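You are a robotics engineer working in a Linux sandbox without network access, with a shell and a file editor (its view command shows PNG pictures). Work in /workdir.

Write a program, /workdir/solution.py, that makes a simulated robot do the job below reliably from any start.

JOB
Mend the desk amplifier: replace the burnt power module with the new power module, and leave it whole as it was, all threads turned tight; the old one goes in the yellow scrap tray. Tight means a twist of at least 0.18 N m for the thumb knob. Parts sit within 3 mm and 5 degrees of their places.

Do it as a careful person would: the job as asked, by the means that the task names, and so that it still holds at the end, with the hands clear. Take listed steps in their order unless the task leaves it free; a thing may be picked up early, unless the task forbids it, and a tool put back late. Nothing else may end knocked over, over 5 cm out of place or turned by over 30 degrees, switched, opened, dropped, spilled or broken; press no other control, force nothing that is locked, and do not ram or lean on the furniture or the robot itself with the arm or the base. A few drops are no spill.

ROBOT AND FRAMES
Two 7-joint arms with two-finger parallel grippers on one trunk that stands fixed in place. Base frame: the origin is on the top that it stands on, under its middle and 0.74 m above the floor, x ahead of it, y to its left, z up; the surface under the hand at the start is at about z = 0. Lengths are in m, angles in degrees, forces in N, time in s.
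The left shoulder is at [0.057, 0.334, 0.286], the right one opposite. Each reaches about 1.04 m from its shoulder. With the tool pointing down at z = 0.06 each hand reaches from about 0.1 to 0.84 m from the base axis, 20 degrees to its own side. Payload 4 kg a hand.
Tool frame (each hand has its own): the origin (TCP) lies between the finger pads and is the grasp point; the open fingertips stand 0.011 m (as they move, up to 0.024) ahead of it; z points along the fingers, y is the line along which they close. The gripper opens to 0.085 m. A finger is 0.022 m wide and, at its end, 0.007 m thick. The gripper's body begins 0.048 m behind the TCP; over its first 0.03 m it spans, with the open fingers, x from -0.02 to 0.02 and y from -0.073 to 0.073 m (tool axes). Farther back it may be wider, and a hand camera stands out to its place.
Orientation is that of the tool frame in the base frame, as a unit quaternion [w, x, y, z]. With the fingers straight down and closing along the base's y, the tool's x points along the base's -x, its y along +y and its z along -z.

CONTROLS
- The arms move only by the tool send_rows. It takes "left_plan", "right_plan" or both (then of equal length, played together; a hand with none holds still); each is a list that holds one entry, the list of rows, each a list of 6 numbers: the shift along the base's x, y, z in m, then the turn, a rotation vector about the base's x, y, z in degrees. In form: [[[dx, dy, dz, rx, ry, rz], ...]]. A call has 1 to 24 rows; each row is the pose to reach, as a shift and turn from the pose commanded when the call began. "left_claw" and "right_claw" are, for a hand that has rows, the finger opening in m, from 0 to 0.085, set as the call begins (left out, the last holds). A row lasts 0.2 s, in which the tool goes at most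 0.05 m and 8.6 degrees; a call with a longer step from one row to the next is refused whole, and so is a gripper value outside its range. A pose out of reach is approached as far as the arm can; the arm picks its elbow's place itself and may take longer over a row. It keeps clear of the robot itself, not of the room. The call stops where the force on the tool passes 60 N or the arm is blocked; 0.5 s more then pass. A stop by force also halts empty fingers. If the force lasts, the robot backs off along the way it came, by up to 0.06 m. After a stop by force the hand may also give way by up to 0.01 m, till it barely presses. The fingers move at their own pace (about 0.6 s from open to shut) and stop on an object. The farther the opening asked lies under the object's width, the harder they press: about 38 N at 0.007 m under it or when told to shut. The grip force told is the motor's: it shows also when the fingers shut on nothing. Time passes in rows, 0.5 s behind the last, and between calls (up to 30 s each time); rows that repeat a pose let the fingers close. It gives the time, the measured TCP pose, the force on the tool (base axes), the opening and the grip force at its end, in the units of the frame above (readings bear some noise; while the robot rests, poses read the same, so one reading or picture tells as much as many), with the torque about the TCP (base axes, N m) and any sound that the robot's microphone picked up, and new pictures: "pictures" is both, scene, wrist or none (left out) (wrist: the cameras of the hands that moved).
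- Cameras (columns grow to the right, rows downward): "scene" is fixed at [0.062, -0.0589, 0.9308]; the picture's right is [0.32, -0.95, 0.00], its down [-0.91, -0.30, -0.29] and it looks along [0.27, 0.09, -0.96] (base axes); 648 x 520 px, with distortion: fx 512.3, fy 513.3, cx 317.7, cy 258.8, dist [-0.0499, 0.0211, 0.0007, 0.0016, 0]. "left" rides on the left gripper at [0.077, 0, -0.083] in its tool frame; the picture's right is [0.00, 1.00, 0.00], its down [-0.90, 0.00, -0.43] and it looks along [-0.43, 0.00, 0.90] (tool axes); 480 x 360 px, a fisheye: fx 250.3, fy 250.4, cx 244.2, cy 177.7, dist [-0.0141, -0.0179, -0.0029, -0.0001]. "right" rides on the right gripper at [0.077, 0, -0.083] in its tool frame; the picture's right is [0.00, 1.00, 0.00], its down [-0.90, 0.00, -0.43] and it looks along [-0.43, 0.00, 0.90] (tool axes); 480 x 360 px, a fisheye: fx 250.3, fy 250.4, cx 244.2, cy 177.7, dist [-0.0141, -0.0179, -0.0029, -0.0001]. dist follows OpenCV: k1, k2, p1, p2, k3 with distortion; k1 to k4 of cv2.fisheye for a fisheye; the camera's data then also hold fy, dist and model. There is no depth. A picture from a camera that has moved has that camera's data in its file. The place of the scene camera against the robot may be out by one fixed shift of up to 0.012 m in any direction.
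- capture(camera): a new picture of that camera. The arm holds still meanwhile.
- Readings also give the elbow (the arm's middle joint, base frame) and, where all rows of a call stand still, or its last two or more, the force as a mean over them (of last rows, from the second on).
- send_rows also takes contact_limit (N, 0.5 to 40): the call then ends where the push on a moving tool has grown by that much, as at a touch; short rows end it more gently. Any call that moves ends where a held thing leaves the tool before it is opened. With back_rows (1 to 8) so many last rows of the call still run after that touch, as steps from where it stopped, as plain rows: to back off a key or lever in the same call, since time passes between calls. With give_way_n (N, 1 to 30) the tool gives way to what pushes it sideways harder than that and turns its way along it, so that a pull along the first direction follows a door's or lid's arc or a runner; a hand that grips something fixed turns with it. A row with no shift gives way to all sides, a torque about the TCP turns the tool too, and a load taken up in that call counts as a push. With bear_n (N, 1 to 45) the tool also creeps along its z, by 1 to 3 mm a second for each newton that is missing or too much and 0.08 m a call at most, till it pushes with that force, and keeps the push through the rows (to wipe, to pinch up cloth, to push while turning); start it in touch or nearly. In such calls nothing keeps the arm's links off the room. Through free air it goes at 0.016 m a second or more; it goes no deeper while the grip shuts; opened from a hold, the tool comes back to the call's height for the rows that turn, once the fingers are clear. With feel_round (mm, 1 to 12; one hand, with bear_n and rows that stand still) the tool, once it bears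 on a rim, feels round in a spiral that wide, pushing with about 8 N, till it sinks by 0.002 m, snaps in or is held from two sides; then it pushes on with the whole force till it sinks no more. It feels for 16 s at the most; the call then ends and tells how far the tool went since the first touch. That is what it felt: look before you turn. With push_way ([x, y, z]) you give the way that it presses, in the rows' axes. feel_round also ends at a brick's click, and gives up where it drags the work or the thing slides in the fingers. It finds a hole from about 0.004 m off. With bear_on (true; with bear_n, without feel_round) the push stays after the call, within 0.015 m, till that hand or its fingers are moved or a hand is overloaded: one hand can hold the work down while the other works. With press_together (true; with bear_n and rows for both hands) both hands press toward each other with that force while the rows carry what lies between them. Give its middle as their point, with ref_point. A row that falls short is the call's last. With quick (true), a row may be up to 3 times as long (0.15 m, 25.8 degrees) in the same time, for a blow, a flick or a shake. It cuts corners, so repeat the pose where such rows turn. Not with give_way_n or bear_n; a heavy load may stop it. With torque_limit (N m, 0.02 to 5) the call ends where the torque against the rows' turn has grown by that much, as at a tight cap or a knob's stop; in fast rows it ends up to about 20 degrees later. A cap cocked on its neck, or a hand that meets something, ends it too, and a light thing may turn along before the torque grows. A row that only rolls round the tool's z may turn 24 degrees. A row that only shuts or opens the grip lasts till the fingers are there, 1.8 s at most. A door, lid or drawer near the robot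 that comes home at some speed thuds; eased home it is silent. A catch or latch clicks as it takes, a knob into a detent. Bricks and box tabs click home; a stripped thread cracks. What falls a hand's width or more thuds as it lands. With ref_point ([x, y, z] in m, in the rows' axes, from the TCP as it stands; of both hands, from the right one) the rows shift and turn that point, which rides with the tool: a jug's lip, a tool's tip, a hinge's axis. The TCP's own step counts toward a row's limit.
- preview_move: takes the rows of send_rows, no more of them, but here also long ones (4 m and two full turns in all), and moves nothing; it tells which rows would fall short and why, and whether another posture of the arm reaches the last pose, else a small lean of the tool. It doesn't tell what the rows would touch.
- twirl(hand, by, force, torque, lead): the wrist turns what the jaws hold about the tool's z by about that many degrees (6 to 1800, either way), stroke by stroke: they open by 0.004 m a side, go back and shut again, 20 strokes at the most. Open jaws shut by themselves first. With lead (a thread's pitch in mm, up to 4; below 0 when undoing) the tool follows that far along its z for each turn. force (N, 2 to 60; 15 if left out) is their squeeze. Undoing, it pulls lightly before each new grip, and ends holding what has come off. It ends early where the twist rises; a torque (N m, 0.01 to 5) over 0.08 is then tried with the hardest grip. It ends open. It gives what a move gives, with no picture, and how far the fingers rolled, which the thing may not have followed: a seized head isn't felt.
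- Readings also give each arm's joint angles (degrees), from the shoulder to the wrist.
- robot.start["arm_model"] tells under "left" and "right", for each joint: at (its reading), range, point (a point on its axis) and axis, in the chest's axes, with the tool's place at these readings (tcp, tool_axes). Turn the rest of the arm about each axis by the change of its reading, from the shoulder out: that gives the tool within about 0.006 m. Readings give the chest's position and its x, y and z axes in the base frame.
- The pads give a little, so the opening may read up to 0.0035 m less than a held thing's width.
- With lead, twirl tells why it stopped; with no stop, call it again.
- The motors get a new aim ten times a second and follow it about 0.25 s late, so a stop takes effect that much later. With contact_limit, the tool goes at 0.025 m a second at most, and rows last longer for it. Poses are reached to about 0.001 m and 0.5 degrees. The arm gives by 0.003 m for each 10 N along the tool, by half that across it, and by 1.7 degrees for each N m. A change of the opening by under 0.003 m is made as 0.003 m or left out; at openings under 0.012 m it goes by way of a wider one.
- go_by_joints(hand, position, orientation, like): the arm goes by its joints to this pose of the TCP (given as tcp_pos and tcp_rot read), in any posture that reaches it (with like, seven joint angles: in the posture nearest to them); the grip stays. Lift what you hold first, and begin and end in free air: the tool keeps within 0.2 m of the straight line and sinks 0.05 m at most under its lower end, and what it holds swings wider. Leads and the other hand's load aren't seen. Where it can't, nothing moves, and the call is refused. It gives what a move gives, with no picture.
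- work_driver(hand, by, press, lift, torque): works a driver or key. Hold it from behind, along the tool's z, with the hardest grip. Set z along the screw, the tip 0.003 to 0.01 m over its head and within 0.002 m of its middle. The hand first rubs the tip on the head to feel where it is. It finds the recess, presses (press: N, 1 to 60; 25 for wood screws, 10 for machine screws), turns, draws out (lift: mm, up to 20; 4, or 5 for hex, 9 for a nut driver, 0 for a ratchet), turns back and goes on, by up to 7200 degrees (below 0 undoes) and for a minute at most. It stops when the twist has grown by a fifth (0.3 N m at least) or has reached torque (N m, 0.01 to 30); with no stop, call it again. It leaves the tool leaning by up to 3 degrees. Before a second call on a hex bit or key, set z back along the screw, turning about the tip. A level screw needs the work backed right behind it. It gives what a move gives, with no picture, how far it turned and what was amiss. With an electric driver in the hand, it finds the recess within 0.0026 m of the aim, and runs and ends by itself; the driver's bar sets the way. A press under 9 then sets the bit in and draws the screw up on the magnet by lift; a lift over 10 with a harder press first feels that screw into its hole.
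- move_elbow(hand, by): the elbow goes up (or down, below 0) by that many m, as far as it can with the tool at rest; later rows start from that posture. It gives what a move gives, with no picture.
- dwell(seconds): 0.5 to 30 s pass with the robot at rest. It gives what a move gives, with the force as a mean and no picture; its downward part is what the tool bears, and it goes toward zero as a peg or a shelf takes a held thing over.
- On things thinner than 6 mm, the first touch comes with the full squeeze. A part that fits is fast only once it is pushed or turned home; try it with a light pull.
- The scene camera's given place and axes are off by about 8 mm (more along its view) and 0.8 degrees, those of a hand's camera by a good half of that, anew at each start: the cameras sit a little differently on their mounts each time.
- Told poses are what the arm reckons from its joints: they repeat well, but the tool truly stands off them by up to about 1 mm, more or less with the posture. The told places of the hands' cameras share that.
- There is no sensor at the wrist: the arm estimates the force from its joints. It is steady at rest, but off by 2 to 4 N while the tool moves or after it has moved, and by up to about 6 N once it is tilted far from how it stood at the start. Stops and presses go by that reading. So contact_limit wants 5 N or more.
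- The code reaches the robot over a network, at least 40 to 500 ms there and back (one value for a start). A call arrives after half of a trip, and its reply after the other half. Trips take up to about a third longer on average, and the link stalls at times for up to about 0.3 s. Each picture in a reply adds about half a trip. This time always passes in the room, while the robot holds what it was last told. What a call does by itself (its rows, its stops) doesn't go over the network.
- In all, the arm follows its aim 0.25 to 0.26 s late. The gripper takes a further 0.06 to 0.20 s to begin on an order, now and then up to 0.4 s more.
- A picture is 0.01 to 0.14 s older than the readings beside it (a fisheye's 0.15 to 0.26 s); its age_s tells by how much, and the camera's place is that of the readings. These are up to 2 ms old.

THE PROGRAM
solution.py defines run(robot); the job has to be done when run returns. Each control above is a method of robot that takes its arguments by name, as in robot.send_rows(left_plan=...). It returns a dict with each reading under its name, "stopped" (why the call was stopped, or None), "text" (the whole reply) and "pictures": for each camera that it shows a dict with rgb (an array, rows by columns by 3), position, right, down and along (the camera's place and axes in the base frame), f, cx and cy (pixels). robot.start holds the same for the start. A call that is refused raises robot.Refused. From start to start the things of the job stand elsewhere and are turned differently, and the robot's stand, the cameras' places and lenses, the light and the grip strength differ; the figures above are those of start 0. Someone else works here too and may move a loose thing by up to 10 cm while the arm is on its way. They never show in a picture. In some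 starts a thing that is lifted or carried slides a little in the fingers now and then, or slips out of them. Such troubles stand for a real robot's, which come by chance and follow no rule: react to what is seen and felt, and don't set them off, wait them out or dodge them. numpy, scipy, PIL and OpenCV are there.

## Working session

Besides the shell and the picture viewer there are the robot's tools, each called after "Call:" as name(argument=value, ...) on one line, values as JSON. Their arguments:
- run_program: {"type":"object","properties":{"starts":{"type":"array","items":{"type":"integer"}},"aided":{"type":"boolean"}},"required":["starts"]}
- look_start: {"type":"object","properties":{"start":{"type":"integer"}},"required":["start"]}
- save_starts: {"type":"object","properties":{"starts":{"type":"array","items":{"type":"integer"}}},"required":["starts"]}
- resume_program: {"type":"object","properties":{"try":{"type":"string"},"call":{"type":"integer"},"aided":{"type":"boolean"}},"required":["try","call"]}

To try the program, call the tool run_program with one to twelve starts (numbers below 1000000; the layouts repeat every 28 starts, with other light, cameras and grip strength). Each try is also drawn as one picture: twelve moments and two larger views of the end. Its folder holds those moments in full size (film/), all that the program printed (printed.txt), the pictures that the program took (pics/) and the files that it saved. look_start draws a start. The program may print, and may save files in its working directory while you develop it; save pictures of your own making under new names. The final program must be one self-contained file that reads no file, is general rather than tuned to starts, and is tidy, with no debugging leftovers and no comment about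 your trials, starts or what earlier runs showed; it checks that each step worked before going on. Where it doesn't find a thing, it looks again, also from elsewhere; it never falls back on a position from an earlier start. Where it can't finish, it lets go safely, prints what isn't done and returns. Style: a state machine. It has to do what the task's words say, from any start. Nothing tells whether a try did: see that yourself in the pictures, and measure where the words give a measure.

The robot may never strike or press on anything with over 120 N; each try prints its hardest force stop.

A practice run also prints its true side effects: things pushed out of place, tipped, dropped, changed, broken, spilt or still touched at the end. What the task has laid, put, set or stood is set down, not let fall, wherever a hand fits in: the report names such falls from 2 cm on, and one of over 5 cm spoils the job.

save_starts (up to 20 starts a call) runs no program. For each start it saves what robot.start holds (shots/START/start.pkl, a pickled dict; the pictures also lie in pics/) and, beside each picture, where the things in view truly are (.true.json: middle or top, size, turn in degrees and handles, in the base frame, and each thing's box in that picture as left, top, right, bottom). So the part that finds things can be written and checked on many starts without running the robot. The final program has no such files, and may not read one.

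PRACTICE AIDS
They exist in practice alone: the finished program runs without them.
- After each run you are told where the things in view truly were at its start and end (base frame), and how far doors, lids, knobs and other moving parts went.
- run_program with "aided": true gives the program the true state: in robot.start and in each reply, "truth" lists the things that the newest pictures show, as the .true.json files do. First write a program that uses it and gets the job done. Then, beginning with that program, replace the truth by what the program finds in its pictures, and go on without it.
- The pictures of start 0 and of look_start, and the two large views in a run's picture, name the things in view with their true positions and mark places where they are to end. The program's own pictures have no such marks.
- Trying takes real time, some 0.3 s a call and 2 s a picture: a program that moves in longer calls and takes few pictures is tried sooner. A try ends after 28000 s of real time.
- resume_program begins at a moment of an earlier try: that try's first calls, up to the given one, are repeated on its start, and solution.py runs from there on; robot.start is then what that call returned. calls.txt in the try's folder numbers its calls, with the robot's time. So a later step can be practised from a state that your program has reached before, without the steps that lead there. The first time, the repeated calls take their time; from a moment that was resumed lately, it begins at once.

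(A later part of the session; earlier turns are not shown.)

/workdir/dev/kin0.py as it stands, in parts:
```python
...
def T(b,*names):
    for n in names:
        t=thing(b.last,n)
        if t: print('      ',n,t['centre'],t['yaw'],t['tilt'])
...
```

```bash
cd /workdir; python3 - <<'E'
import pickle,numpy as np
for k in range(28):
    s=pickle.load(open(f'shots/{k}/start.pkl','rb'))
    print(k,s['chest position'],*[ (h[0],np.round(s[h+'_tcp_pos'],2).tolist(),np.round(s[h+'_joint angles']).astype(int).tolist(),np.round(s[h+'_elbow'],2).tolist(), np.round(s['arm_model'][h]['point'][0],3).tolist()) for h in ('left','right')])
E
```

```text
0 [-0.0, 0.0003, 0.2858] ('l', [0.48, 0.26, 0.3], [-36, 34, -76, 87, 33, 84, 139], [0.24, 0.47, 0.64], [0.06, 0.33, -0.128]) ('r', [0.44, -0.14, 0.28], [0, 21, -37, 91, 13, 72, 141], [0.21, -0.34, 0.68], [0.06, -0.33, -0.128])
1 [0.0001, -0.0001, 0.2856] ('l', [0.44, 0.13, 0.31], [2, 22, -38, 85, 13, 78, 140], [0.21, 0.33, 0.68], [0.06, 0.33, -0.128]) ('r', [0.55, -0.32, 0.28], [33, 32, 55, 80, -26, 81, -158], [0.25, -0.22, 0.64], [0.06, -0.33, -0.128])
2 [-0.0001, -0.0002, 0.2856] ('l', [0.45, 0.09, 0.26], [13, 25, -27, 86, 12, 71, 138], [0.23, 0.3, 0.67], [0.06, 0.33, -0.128]) ('r', [0.4, -0.23, 0.34], [-18, 9, -41, 93, 6, 80, 157], [0.12, -0.36, 0.7], [0.06, -0.33, -0.128])
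3 [0.0001, -0.0001, 0.2856] ('l', [0.43, 0.17, 0.36], [5, 14, -25, 82, 6, 86, 151], [0.16, 0.33, 0.7], [0.06, 0.33, -0.128]) ('r', [0.43, -0.16, 0.34], [-8, 18, -45, 85, 13, 82, 143], [0.18, -0.36, 0.69], [0.06, -0.33, -0.128])
4 [-0.0, 0.0001, 0.2856] ('l', [0.46, 0.03, 0.37], [35, 26, -4, 62, 2, 92, 142], [0.22, 0.23, 0.66], [0.06, 0.33, -0.128]) ('r', [0.44, -0.32, 0.32], [-128, -45, -74, 93, -44, 99, -129], [0.24, -0.09, 0.58], [0.06, -0.33, -0.128])
5 [0.0, -0.0002, 0.2857] ('l', [0.4, 0.22, 0.34], [-40, 26, -85, 92, 26, 86, 134], [0.19, 0.45, 0.67], [0.06, 0.33, -0.128]) ('r', [0.43, -0.15, 0.35], [-5, 18, -42, 82, 12, 84, 143], [0.19, -0.35, 0.69], [0.06, -0.33, -0.128])
6 [0.0002, 0.0, 0.2857] ('l', [0.39, 0.25, 0.34], [-47, 32, -98, 95, 32, 90, 127], [0.2, 0.5, 0.64], [0.06, 0.33, -0.128]) ('r', [0.44, -0.14, 0.28], [1, 21, -36, 91, 13, 72, 141], [0.21, -0.33, 0.68], [0.06, -0.33, -0.128])
7 [-0.0, 0.0, 0.2857] ('l', [0.32, 0.33, 0.29], [-110, -40, -60, 113, -34, 90, -122], [0.15, 0.07, 0.6], [0.06, 0.33, -0.128]) ('r', [0.38, 0.01, 0.27], [47, 23, 0, 84, 0, 73, 133], [0.18, -0.21, 0.67], [0.06, -0.33, -0.128])
8 [0.0, 0.0, 0.2859] ('l', [0.42, 0.18, 0.29], [0, 16, -29, 94, 8, 72, 149], [0.17, 0.34, 0.69], [0.06, 0.33, -0.128]) ('r', [0.44, -0.13, 0.34], [-1, 21, -42, 81, 14, 83, 140], [0.2, -0.34, 0.68], [0.06, -0.33, -0.128])
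9 [-0.0, -0.0, 0.2858] ('l', [0.41, 0.21, 0.32], [-36, 25, -79, 94, 25, 81, 135], [0.19, 0.44, 0.67], [0.06, 0.33, -0.128]) ('r', [0.45, -0.11, 0.32], [6, 22, -34, 81, 12, 81, 140], [0.21, -0.32, 0.68], [0.06, -0.33, -0.128])
10 [-0.0001, 0.0001, 0.2856] ('l', [0.4, 0.22, 0.36], [0, 7, -21, 89, 2, 84, 160], [0.11, 0.34, 0.7], [0.06, 0.33, -0.128]) ('r', [0.42, -0.19, 0.3], [-16, 17, -48, 94, 13, 75, 146], [0.17, -0.37, 0.69], [0.06, -0.33, -0.128])
11 [0.0, -0.0, 0.2858] ('l', [0.46, 0.29, 0.33], [-37, 24, -64, 86, 22, 84, 152], [0.19, 0.44, 0.67], [0.06, 0.33, -0.128]) ('r', [0.45, -0.1, 0.29], [10, 24, -31, 84, 12, 76, 139], [0.22, -0.31, 0.67], [0.06, -0.33, -0.128])
12 [0.0001, 0.0001, 0.2858] ('l', [0.45, 0.11, 0.26], [11, 23, -27, 89, 11, 71, 140], [0.22, 0.31, 0.67], [0.06, 0.33, -0.128]) ('r', [0.41, -0.2, 0.37], [-15, 13, -45, 85, 9, 86, 150], [0.15, -0.36, 0.7], [0.06, -0.33, -0.128])
13 [0.0, -0.0002, 0.2858] ('l', [0.44, 0.12, 0.31], [9, 20, -28, 83, 9, 79, 143], [0.2, 0.31, 0.68], [0.06, 0.33, -0.128]) ('r', [0.48, -0.26, 0.27], [-10, 20, -27, 91, 9, 71, 162], [0.2, -0.36, 0.68], [0.06, -0.33, -0.128])
14 [0.0001, 0.0001, 0.286] ('l', [0.42, 0.19, 0.36], [-3, 12, -31, 84, 6, 85, 152], [0.15, 0.34, 0.7], [0.06, 0.33, -0.128]) ('r', [0.44, -0.14, 0.28], [0, 21, -36, 91, 13, 73, 142], [0.2, -0.34, 0.68], [0.06, -0.33, -0.128])
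15 [0.0001, 0.0001, 0.2858] ('l', [0.44, 0.15, 0.31], [8, 17, -23, 87, 7, 78, 148], [0.18, 0.32, 0.69], [0.06, 0.33, -0.128]) ('r', [0.41, -0.21, 0.28], [-17, 16, -47, 98, 12, 71, 148], [0.16, -0.37, 0.69], [0.06, -0.33, -0.128])
16 [0.0001, -0.0001, 0.2857] ('l', [0.45, 0.08, 0.26], [15, 26, -26, 85, 12, 72, 138], [0.24, 0.29, 0.67], [0.06, 0.33, -0.128]) ('r', [0.48, -0.32, 0.32], [43, 23, 63, 86, -21, 83, -159], [0.19, -0.22, 0.67], [0.06, -0.33, -0.128])
17 [-0.0, 0.0, 0.2857] ('l', [0.43, 0.17, 0.29], [-12, 20, -49, 92, 16, 75, 140], [0.2, 0.37, 0.68], [0.06, 0.33, -0.128]) ('r', [0.39, -0.24, 0.36], [-26, 8, -48, 91, 6, 83, 158], [0.11, -0.36, 0.7], [0.06, -0.33, -0.128])
18 [-0.0, 0.0001, 0.2858] ('l', [0.38, 0.26, 0.34], [-50, 32, -100, 95, 32, 91, 128], [0.19, 0.51, 0.65], [0.06, 0.33, -0.128]) ('r', [0.44, -0.13, 0.27], [3, 23, -36, 90, 14, 72, 139], [0.22, -0.33, 0.67], [0.06, -0.33, -0.128])
19 [-0.0, -0.0001, 0.2857] ('l', [0.45, 0.09, 0.27], [12, 25, -30, 85, 12, 73, 138], [0.23, 0.3, 0.67], [0.06, 0.33, -0.128]) ('r', [0.35, -0.3, 0.36], [76, 40, 124, 101, -33, 102, -132], [0.14, -0.07, 0.61], [0.06, -0.33, -0.128])
20 [-0.0001, -0.0, 0.2859] ('l', [0.43, 0.16, 0.35], [-9, 19, -48, 81, 14, 86, 141], [0.19, 0.36, 0.68], [0.06, 0.33, -0.128]) ('r', [0.37, -0.27, 0.33], [119, -32, 73, 102, 30, 89, 130], [0.17, -0.52, 0.65], [0.06, -0.33, -0.128])
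21 [0.0002, 0.0001, 0.2859] ('l', [0.45, 0.09, 0.28], [12, 24, -28, 84, 12, 74, 138], [0.23, 0.3, 0.67], [0.06, 0.33, -0.128]) ('r', [0.42, -0.35, 0.33], [116, -38, 77, 97, 37, 93, 139], [0.18, -0.55, 0.62], [0.06, -0.33, -0.128])
22 [-0.0, 0.0001, 0.2858] ('l', [0.52, 0.35, 0.28], [28, 26, 49, 86, -20, 77, -158], [0.23, 0.25, 0.66], [0.06, 0.33, -0.128]) ('r', [0.45, -0.08, 0.33], [21, 23, -18, 75, 7, 83, 142], [0.21, -0.28, 0.68], [0.06, -0.33, -0.128])
23 [-0.0, 0.0001, 0.2858] ('l', [0.43, 0.16, 0.29], [-9, 20, -45, 91, 14, 75, 142], [0.19, 0.36, 0.68], [0.06, 0.33, -0.128]) ('r', [0.4, -0.23, 0.33], [-18, 9, -41, 94, 6, 78, 156], [0.12, -0.36, 0.7], [0.06, -0.33, -0.128])
24 [-0.0001, 0.0001, 0.2859] ('l', [0.44, 0.13, 0.34], [0, 20, -40, 80, 13, 84, 141], [0.2, 0.34, 0.68], [0.06, 0.33, -0.128]) ('r', [0.4, -0.22, 0.29], [-20, 12, -45, 99, 9, 72, 153], [0.14, -0.37, 0.7], [0.06, -0.33, -0.128])
25 [-0.0001, 0.0001, 0.2857] ('l', [0.36, 0.1, 0.36], [24, 10, -16, 86, 3, 84, 140], [0.13, 0.3, 0.7], [0.06, 0.33, -0.128]) ('r', [0.48, -0.26, 0.26], [-6, 19, -21, 94, 7, 68, 164], [0.2, -0.35, 0.68], [0.06, -0.33, -0.128])
26 [0.0002, 0.0, 0.2857] ('l', [0.43, 0.16, 0.33], [-4, 18, -40, 85, 11, 81, 144], [0.18, 0.35, 0.69], [0.06, 0.33, -0.128]) ('r', [0.41, -0.21, 0.28], [-18, 14, -46, 100, 11, 70, 150], [0.15, -0.37, 0.69], [0.06, -0.33, -0.128])
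27 [0.0001, 0.0, 0.2859] ('l', [0.43, 0.16, 0.28], [-7, 20, -42, 93, 14, 73, 142], [0.2, 0.35, 0.68], [0.06, 0.33, -0.128]) ('r', [0.43, -0.17, 0.29], [-10, 20, -46, 93, 15, 74, 142], [0.2, -0.36, 0.68], [0.06, -0.33, -0.128])
```

```bash
cd /workdir; ls runs/009_start0/film runs/004_start0/film | head -40; python3 - <<'E'
import cv2,numpy as np
a=cv2.imread('shots/4/pics/000_scene.png')[0:330,100:450]; b=cv2.imread('shots/7/pics/000_scene.png')[0:330,250:600]; c=cv2.imread('shots/15/pics/000_scene.png')[0:330,298:648]
cv2.imwrite('tmp/m1.png',cv2.resize(np.hstack([a,b,c]),None,fx=1.8,fy=1.8,interpolation=cv2.INTER_CUBIC))
E
```

```text
runs/004_start0/film:
00_0s.png
01_0s.png
02_5s.png
03_5s.png
04_5s.png
05_10s.png
06_10s.png
07_80s.png
08_80s.png
09_80s.png
10_80s.png
11_80s.png

runs/009_start0/film:
00_300s.png
01_317s.png
02_317s.png
03_347s.png
04_377s.png
05_407s.png
06_407s.png
07_420s.png
08_449s.png
09_487s.png
10_487s.png
11_489s.png
```

View /workdir/tmp/m1.png

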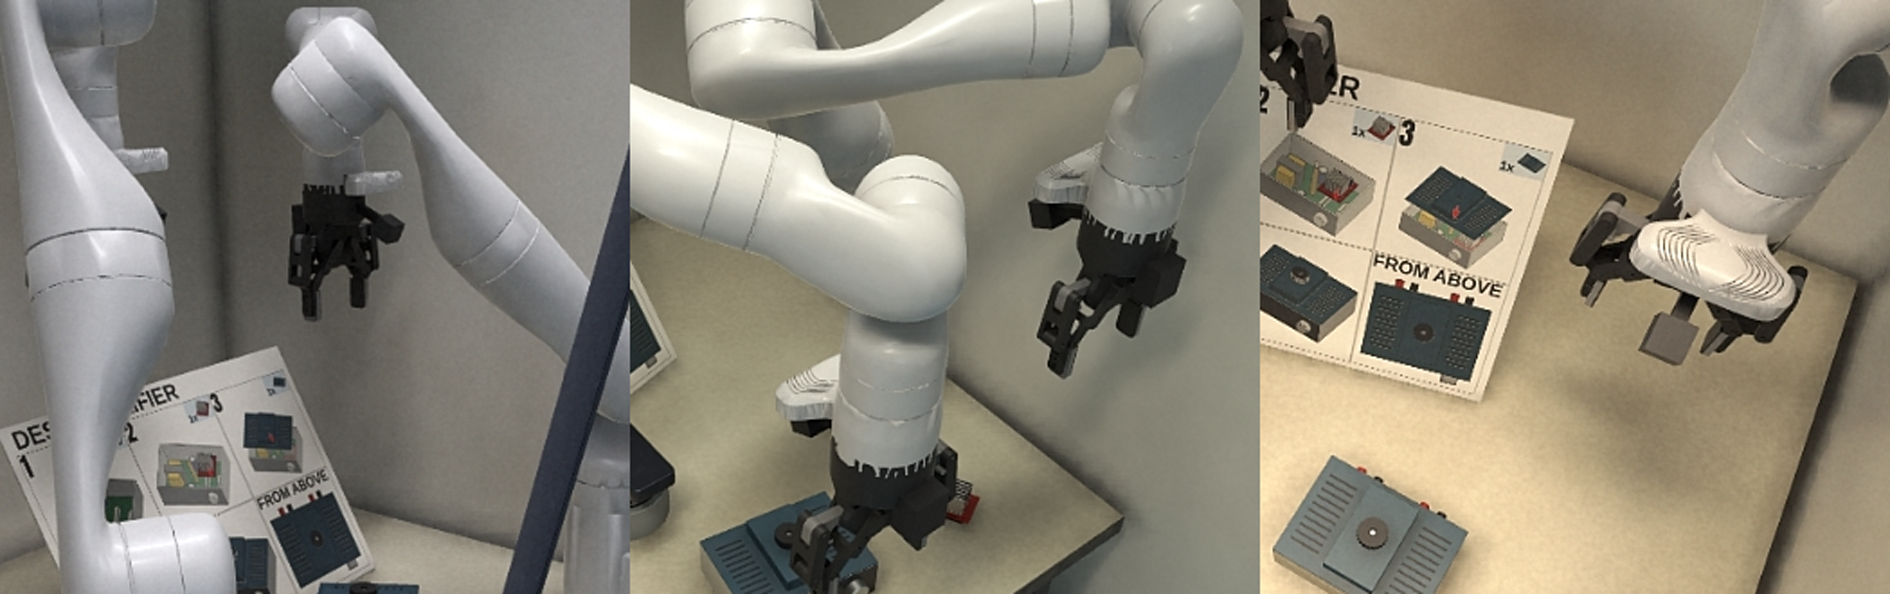

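```bash
cd /workdir; python3 - <<'E'
import pickle,numpy as np
from scipy.spatial.transform import Rotation as Rot
for k in range(28):
    s=pickle.load(open(f'shots/{k}/start.pkl','rb'))
    o=[]
    for h in ('left','right'):
        q=s[h+'_tcp_rot']; R=Rot.from_quat([*q[1:],q[0]]).as_matrix(); p=s['pictures'][h]
        o+= [(R.T@(np.array(p['position'])-s[h+'_tcp_pos'])).round(3), (R.T@p['along']).round(2), (R.T@p['right']).round(2),p['rgb'].shape[:2],round(p['f'],1),p['model'],s[h+'_gripper_width']]
    print(k,*o)
E
python3 - <<'E'
import cv2,numpy as np
a=cv2.imread('/workdir/shots/7/pics/000_scene.png')[50:330,320:620]; b=cv2.imread('/workdir/shots/20/pics/000_scene.png')[240:520,150:450]; c=cv2.imread('/workdir/shots/9/pics/000_scene.png')[0:280,80:380]
cv2.imwrite('/workdir/tmp/m1.png',cv2.resize(np.hstack([a,b,c]),None,fx=2.1,fy=2.1,interpolation=cv2.INTER_CUBIC))
E
```

```text
0 [ 0.077  0.001 -0.082] [-0.43 -0.    0.9 ] [0. 1. 0.] (360, 480) 250.3 fisheye 0.0853 [ 0.077  0.    -0.083] [-0.43 -0.    0.9 ] [0. 1. 0.] (360, 480) 250.3 fisheye 0.0853
1 [ 0.077 -0.001 -0.083] [-0.43 -0.    0.9 ] [-0.  1.  0.] (360, 480) 250.3 fisheye 0.0853 [ 0.076 -0.    -0.084] [-0.43 -0.    0.9 ] [0. 1. 0.] (360, 480) 250.3 fisheye 0.0853
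2 [ 0.077 -0.001 -0.082] [-0.43 -0.    0.9 ] [0. 1. 0.] (360, 480) 250.3 fisheye 0.0853 [ 0.076  0.    -0.084] [-0.43 -0.    0.9 ] [0. 1. 0.] (360, 480) 250.3 fisheye 0.0853
3 [ 0.078  0.001 -0.082] [-0.43 -0.    0.9 ] [-0.  1.  0.] (360, 480) 250.3 fisheye 0.0852 [ 0.077 -0.001 -0.084] [-0.43 -0.    0.9 ] [-0.  1.  0.] (360, 480) 250.3 fisheye 0.0852
4 [ 0.078  0.001 -0.082] [-0.43  0.    0.9 ] [0. 1. 0.] (360, 480) 250.3 fisheye 0.0853 [ 0.077 -0.    -0.084] [-0.43 -0.    0.9 ] [-0.  1.  0.] (360, 480) 250.3 fisheye 0.0853
5 [ 0.077 -0.    -0.082] [-0.43  0.    0.9 ] [-0.  1. -0.] (360, 480) 250.3 fisheye 0.0851 [ 0.077 -0.    -0.083] [-0.43  0.    0.9 ] [0. 1. 0.] (360, 480) 250.3 fisheye 0.0851
6 [ 0.076 -0.001 -0.082] [-0.43  0.    0.9 ] [ 0.  1. -0.] (360, 480) 250.3 fisheye 0.0853 [ 0.077  0.    -0.084] [-0.43  0.    0.9 ] [ 0.  1. -0.] (360, 480) 250.3 fisheye 0.0853
7 [ 0.078 -0.001 -0.082] [-0.43  0.    0.9 ] [0. 1. 0.] (360, 480) 250.3 fisheye 0.0853 [ 0.077 -0.    -0.084] [-0.43  0.    0.9 ] [0. 1. 0.] (360, 480) 250.3 fisheye 0.0853
8 [ 0.077  0.001 -0.082] [-0.43  0.    0.9 ] [-0.  1. -0.] (360, 480) 250.3 fisheye 0.0852 [ 0.077  0.    -0.084] [-0.43  0.    0.9 ] [0. 1. 0.] (360, 480) 250.3 fisheye 0.0852
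9 [ 0.077  0.001 -0.082] [-0.43 -0.    0.9 ] [-0.  1.  0.] (360, 480) 250.3 fisheye 0.0851 [ 0.077 -0.    -0.084] [-0.43 -0.    0.9 ] [-0.  1.  0.] (360, 480) 250.3 fisheye 0.0851
10 [ 0.076 -0.    -0.082] [-0.43  0.    0.9 ] [ 0.  1. -0.] (360, 480) 250.3 fisheye 0.0852 [ 0.077  0.001 -0.084] [-0.43  0.    0.9 ] [ 0.  1. -0.] (360, 480) 250.3 fisheye 0.0852
11 [ 0.077 -0.001 -0.082] [-0.43  0.    0.9 ] [ 0.  1. -0.] (360, 480) 250.3 fisheye 0.0853 [ 0.076 -0.    -0.084] [-0.43  0.    0.9 ] [ 0.  1. -0.] (360, 480) 250.3 fisheye 0.0853
12 [ 0.077  0.001 -0.082] [-0.43  0.    0.9 ] [-0.  1. -0.] (360, 480) 250.3 fisheye 0.0852 [ 0.077 -0.    -0.084] [-0.43  0.    0.9 ] [-0.  1. -0.] (360, 480) 250.3 fisheye 0.0852
13 [ 0.077  0.001 -0.083] [-0.43  0.    0.9 ] [ 0.  1. -0.] (360, 480) 250.3 fisheye 0.085 [ 0.077  0.    -0.084] [-0.43  0.    0.9 ] [-0.  1. -0.] (360, 480) 250.3 fisheye 0.085
14 [ 0.076 -0.    -0.079] [-0.43  0.    0.9 ] [ 0.  1. -0.] (360, 480) 250.3 fisheye 0.0852 [ 0.077 -0.    -0.083] [-0.43  0.    0.9 ] [ 0.  1. -0.] (360, 480) 250.3 fisheye 0.0852
15 [ 0.078 -0.    -0.082] [-0.43  0.    0.9 ] [ 0.  1. -0.] (360, 480) 250.3 fisheye 0.0851 [ 0.077 -0.001 -0.084] [-0.43  0.    0.9 ] [ 0.  1. -0.] (360, 480) 250.3 fisheye 0.0851
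16 [ 0.077  0.001 -0.083] [-0.43  0.    0.9 ] [ 0.  1. -0.] (360, 480) 250.3 fisheye 0.0852 [ 0.077 -0.    -0.083] [-0.43  0.    0.9 ] [ 0.  1. -0.] (360, 480) 250.3 fisheye 0.0852
17 [ 0.076  0.    -0.082] [-0.43 -0.    0.9 ] [0. 1. 0.] (360, 480) 250.3 fisheye 0.0853 [ 0.077  0.001 -0.084] [-0.43  0.    0.9 ] [ 0.  1. -0.] (360, 480) 250.3 fisheye 0.0853
18 [ 0.076 -0.    -0.083] [-0.43  0.    0.9 ] [ 0.  1. -0.] (360, 480) 250.3 fisheye 0.0852 [ 0.077  0.    -0.084] [-0.43  0.    0.9 ] [ 0.  1. -0.] (360, 480) 250.3 fisheye 0.0852
19 [ 0.081 -0.    -0.081] [-0.43  0.    0.9 ] [ 0.  1. -0.] (360, 480) 250.3 fisheye 0.0851 [ 0.077 -0.    -0.084] [-0.43 -0.    0.9 ] [0. 1. 0.] (360, 480) 250.3 fisheye 0.0851
20 [ 0.077  0.001 -0.082] [-0.43  0.    0.9 ] [-0.  1. -0.] (360, 480) 250.3 fisheye 0.0851 [ 0.077 -0.    -0.083] [-0.43  0.    0.9 ] [-0.  1. -0.] (360, 480) 250.3 fisheye 0.0851
21 [ 0.078  0.    -0.082] [-0.43  0.    0.9 ] [ 0.  1. -0.] (360, 480) 250.3 fisheye 0.0851 [ 0.077 -0.    -0.084] [-0.43  0.    0.9 ] [0. 1. 0.] (360, 480) 250.3 fisheye 0.0851
22 [ 0.077  0.    -0.083] [-0.43 -0.    0.9 ] [-0.  1.  0.] (360, 480) 250.3 fisheye 0.0853 [ 0.077 -0.    -0.083] [-0.43 -0.    0.9 ] [0. 1. 0.] (360, 480) 250.3 fisheye 0.0853
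23 [ 0.077 -0.001 -0.082] [-0.43 -0.    0.9 ] [-0.  1. -0.] (360, 480) 250.3 fisheye 0.0851 [ 0.077 -0.    -0.084] [-0.43 -0.    0.9 ] [-0.  1.  0.] (360, 480) 250.3 fisheye 0.0851
24 [ 0.078 -0.    -0.082] [-0.43  0.    0.9 ] [ 0.  1. -0.] (360, 480) 250.3 fisheye 0.0851 [ 0.077 -0.    -0.084] [-0.43 -0.    0.9 ] [0. 1. 0.] (360, 480) 250.3 fisheye 0.0851
25 [ 0.077 -0.001 -0.082] [-0.43  0.    0.9 ] [ 0.  1. -0.] (360, 480) 250.3 fisheye 0.0851 [ 0.076  0.    -0.084] [-0.43  0.    0.9 ] [ 0.  1. -0.] (360, 480) 250.3 fisheye 0.0851
26 [ 0.078  0.    -0.083] [-0.43 -0.    0.9 ] [0. 1. 0.] (360, 480) 250.3 fisheye 0.0852 [ 0.077 -0.    -0.083] [-0.43 -0.    0.9 ] [0. 1. 0.] (360, 480) 250.3 fisheye 0.0852
27 [ 0.076 -0.    -0.083] [-0.43  0.    0.9 ] [-0.  1. -0.] (360, 480) 250.3 fisheye 0.0851 [ 0.077  0.    -0.083] [-0.43  0.    0.9 ] [-0.  1. -0.] (360, 480) 250.3 fisheye 0.0851
```

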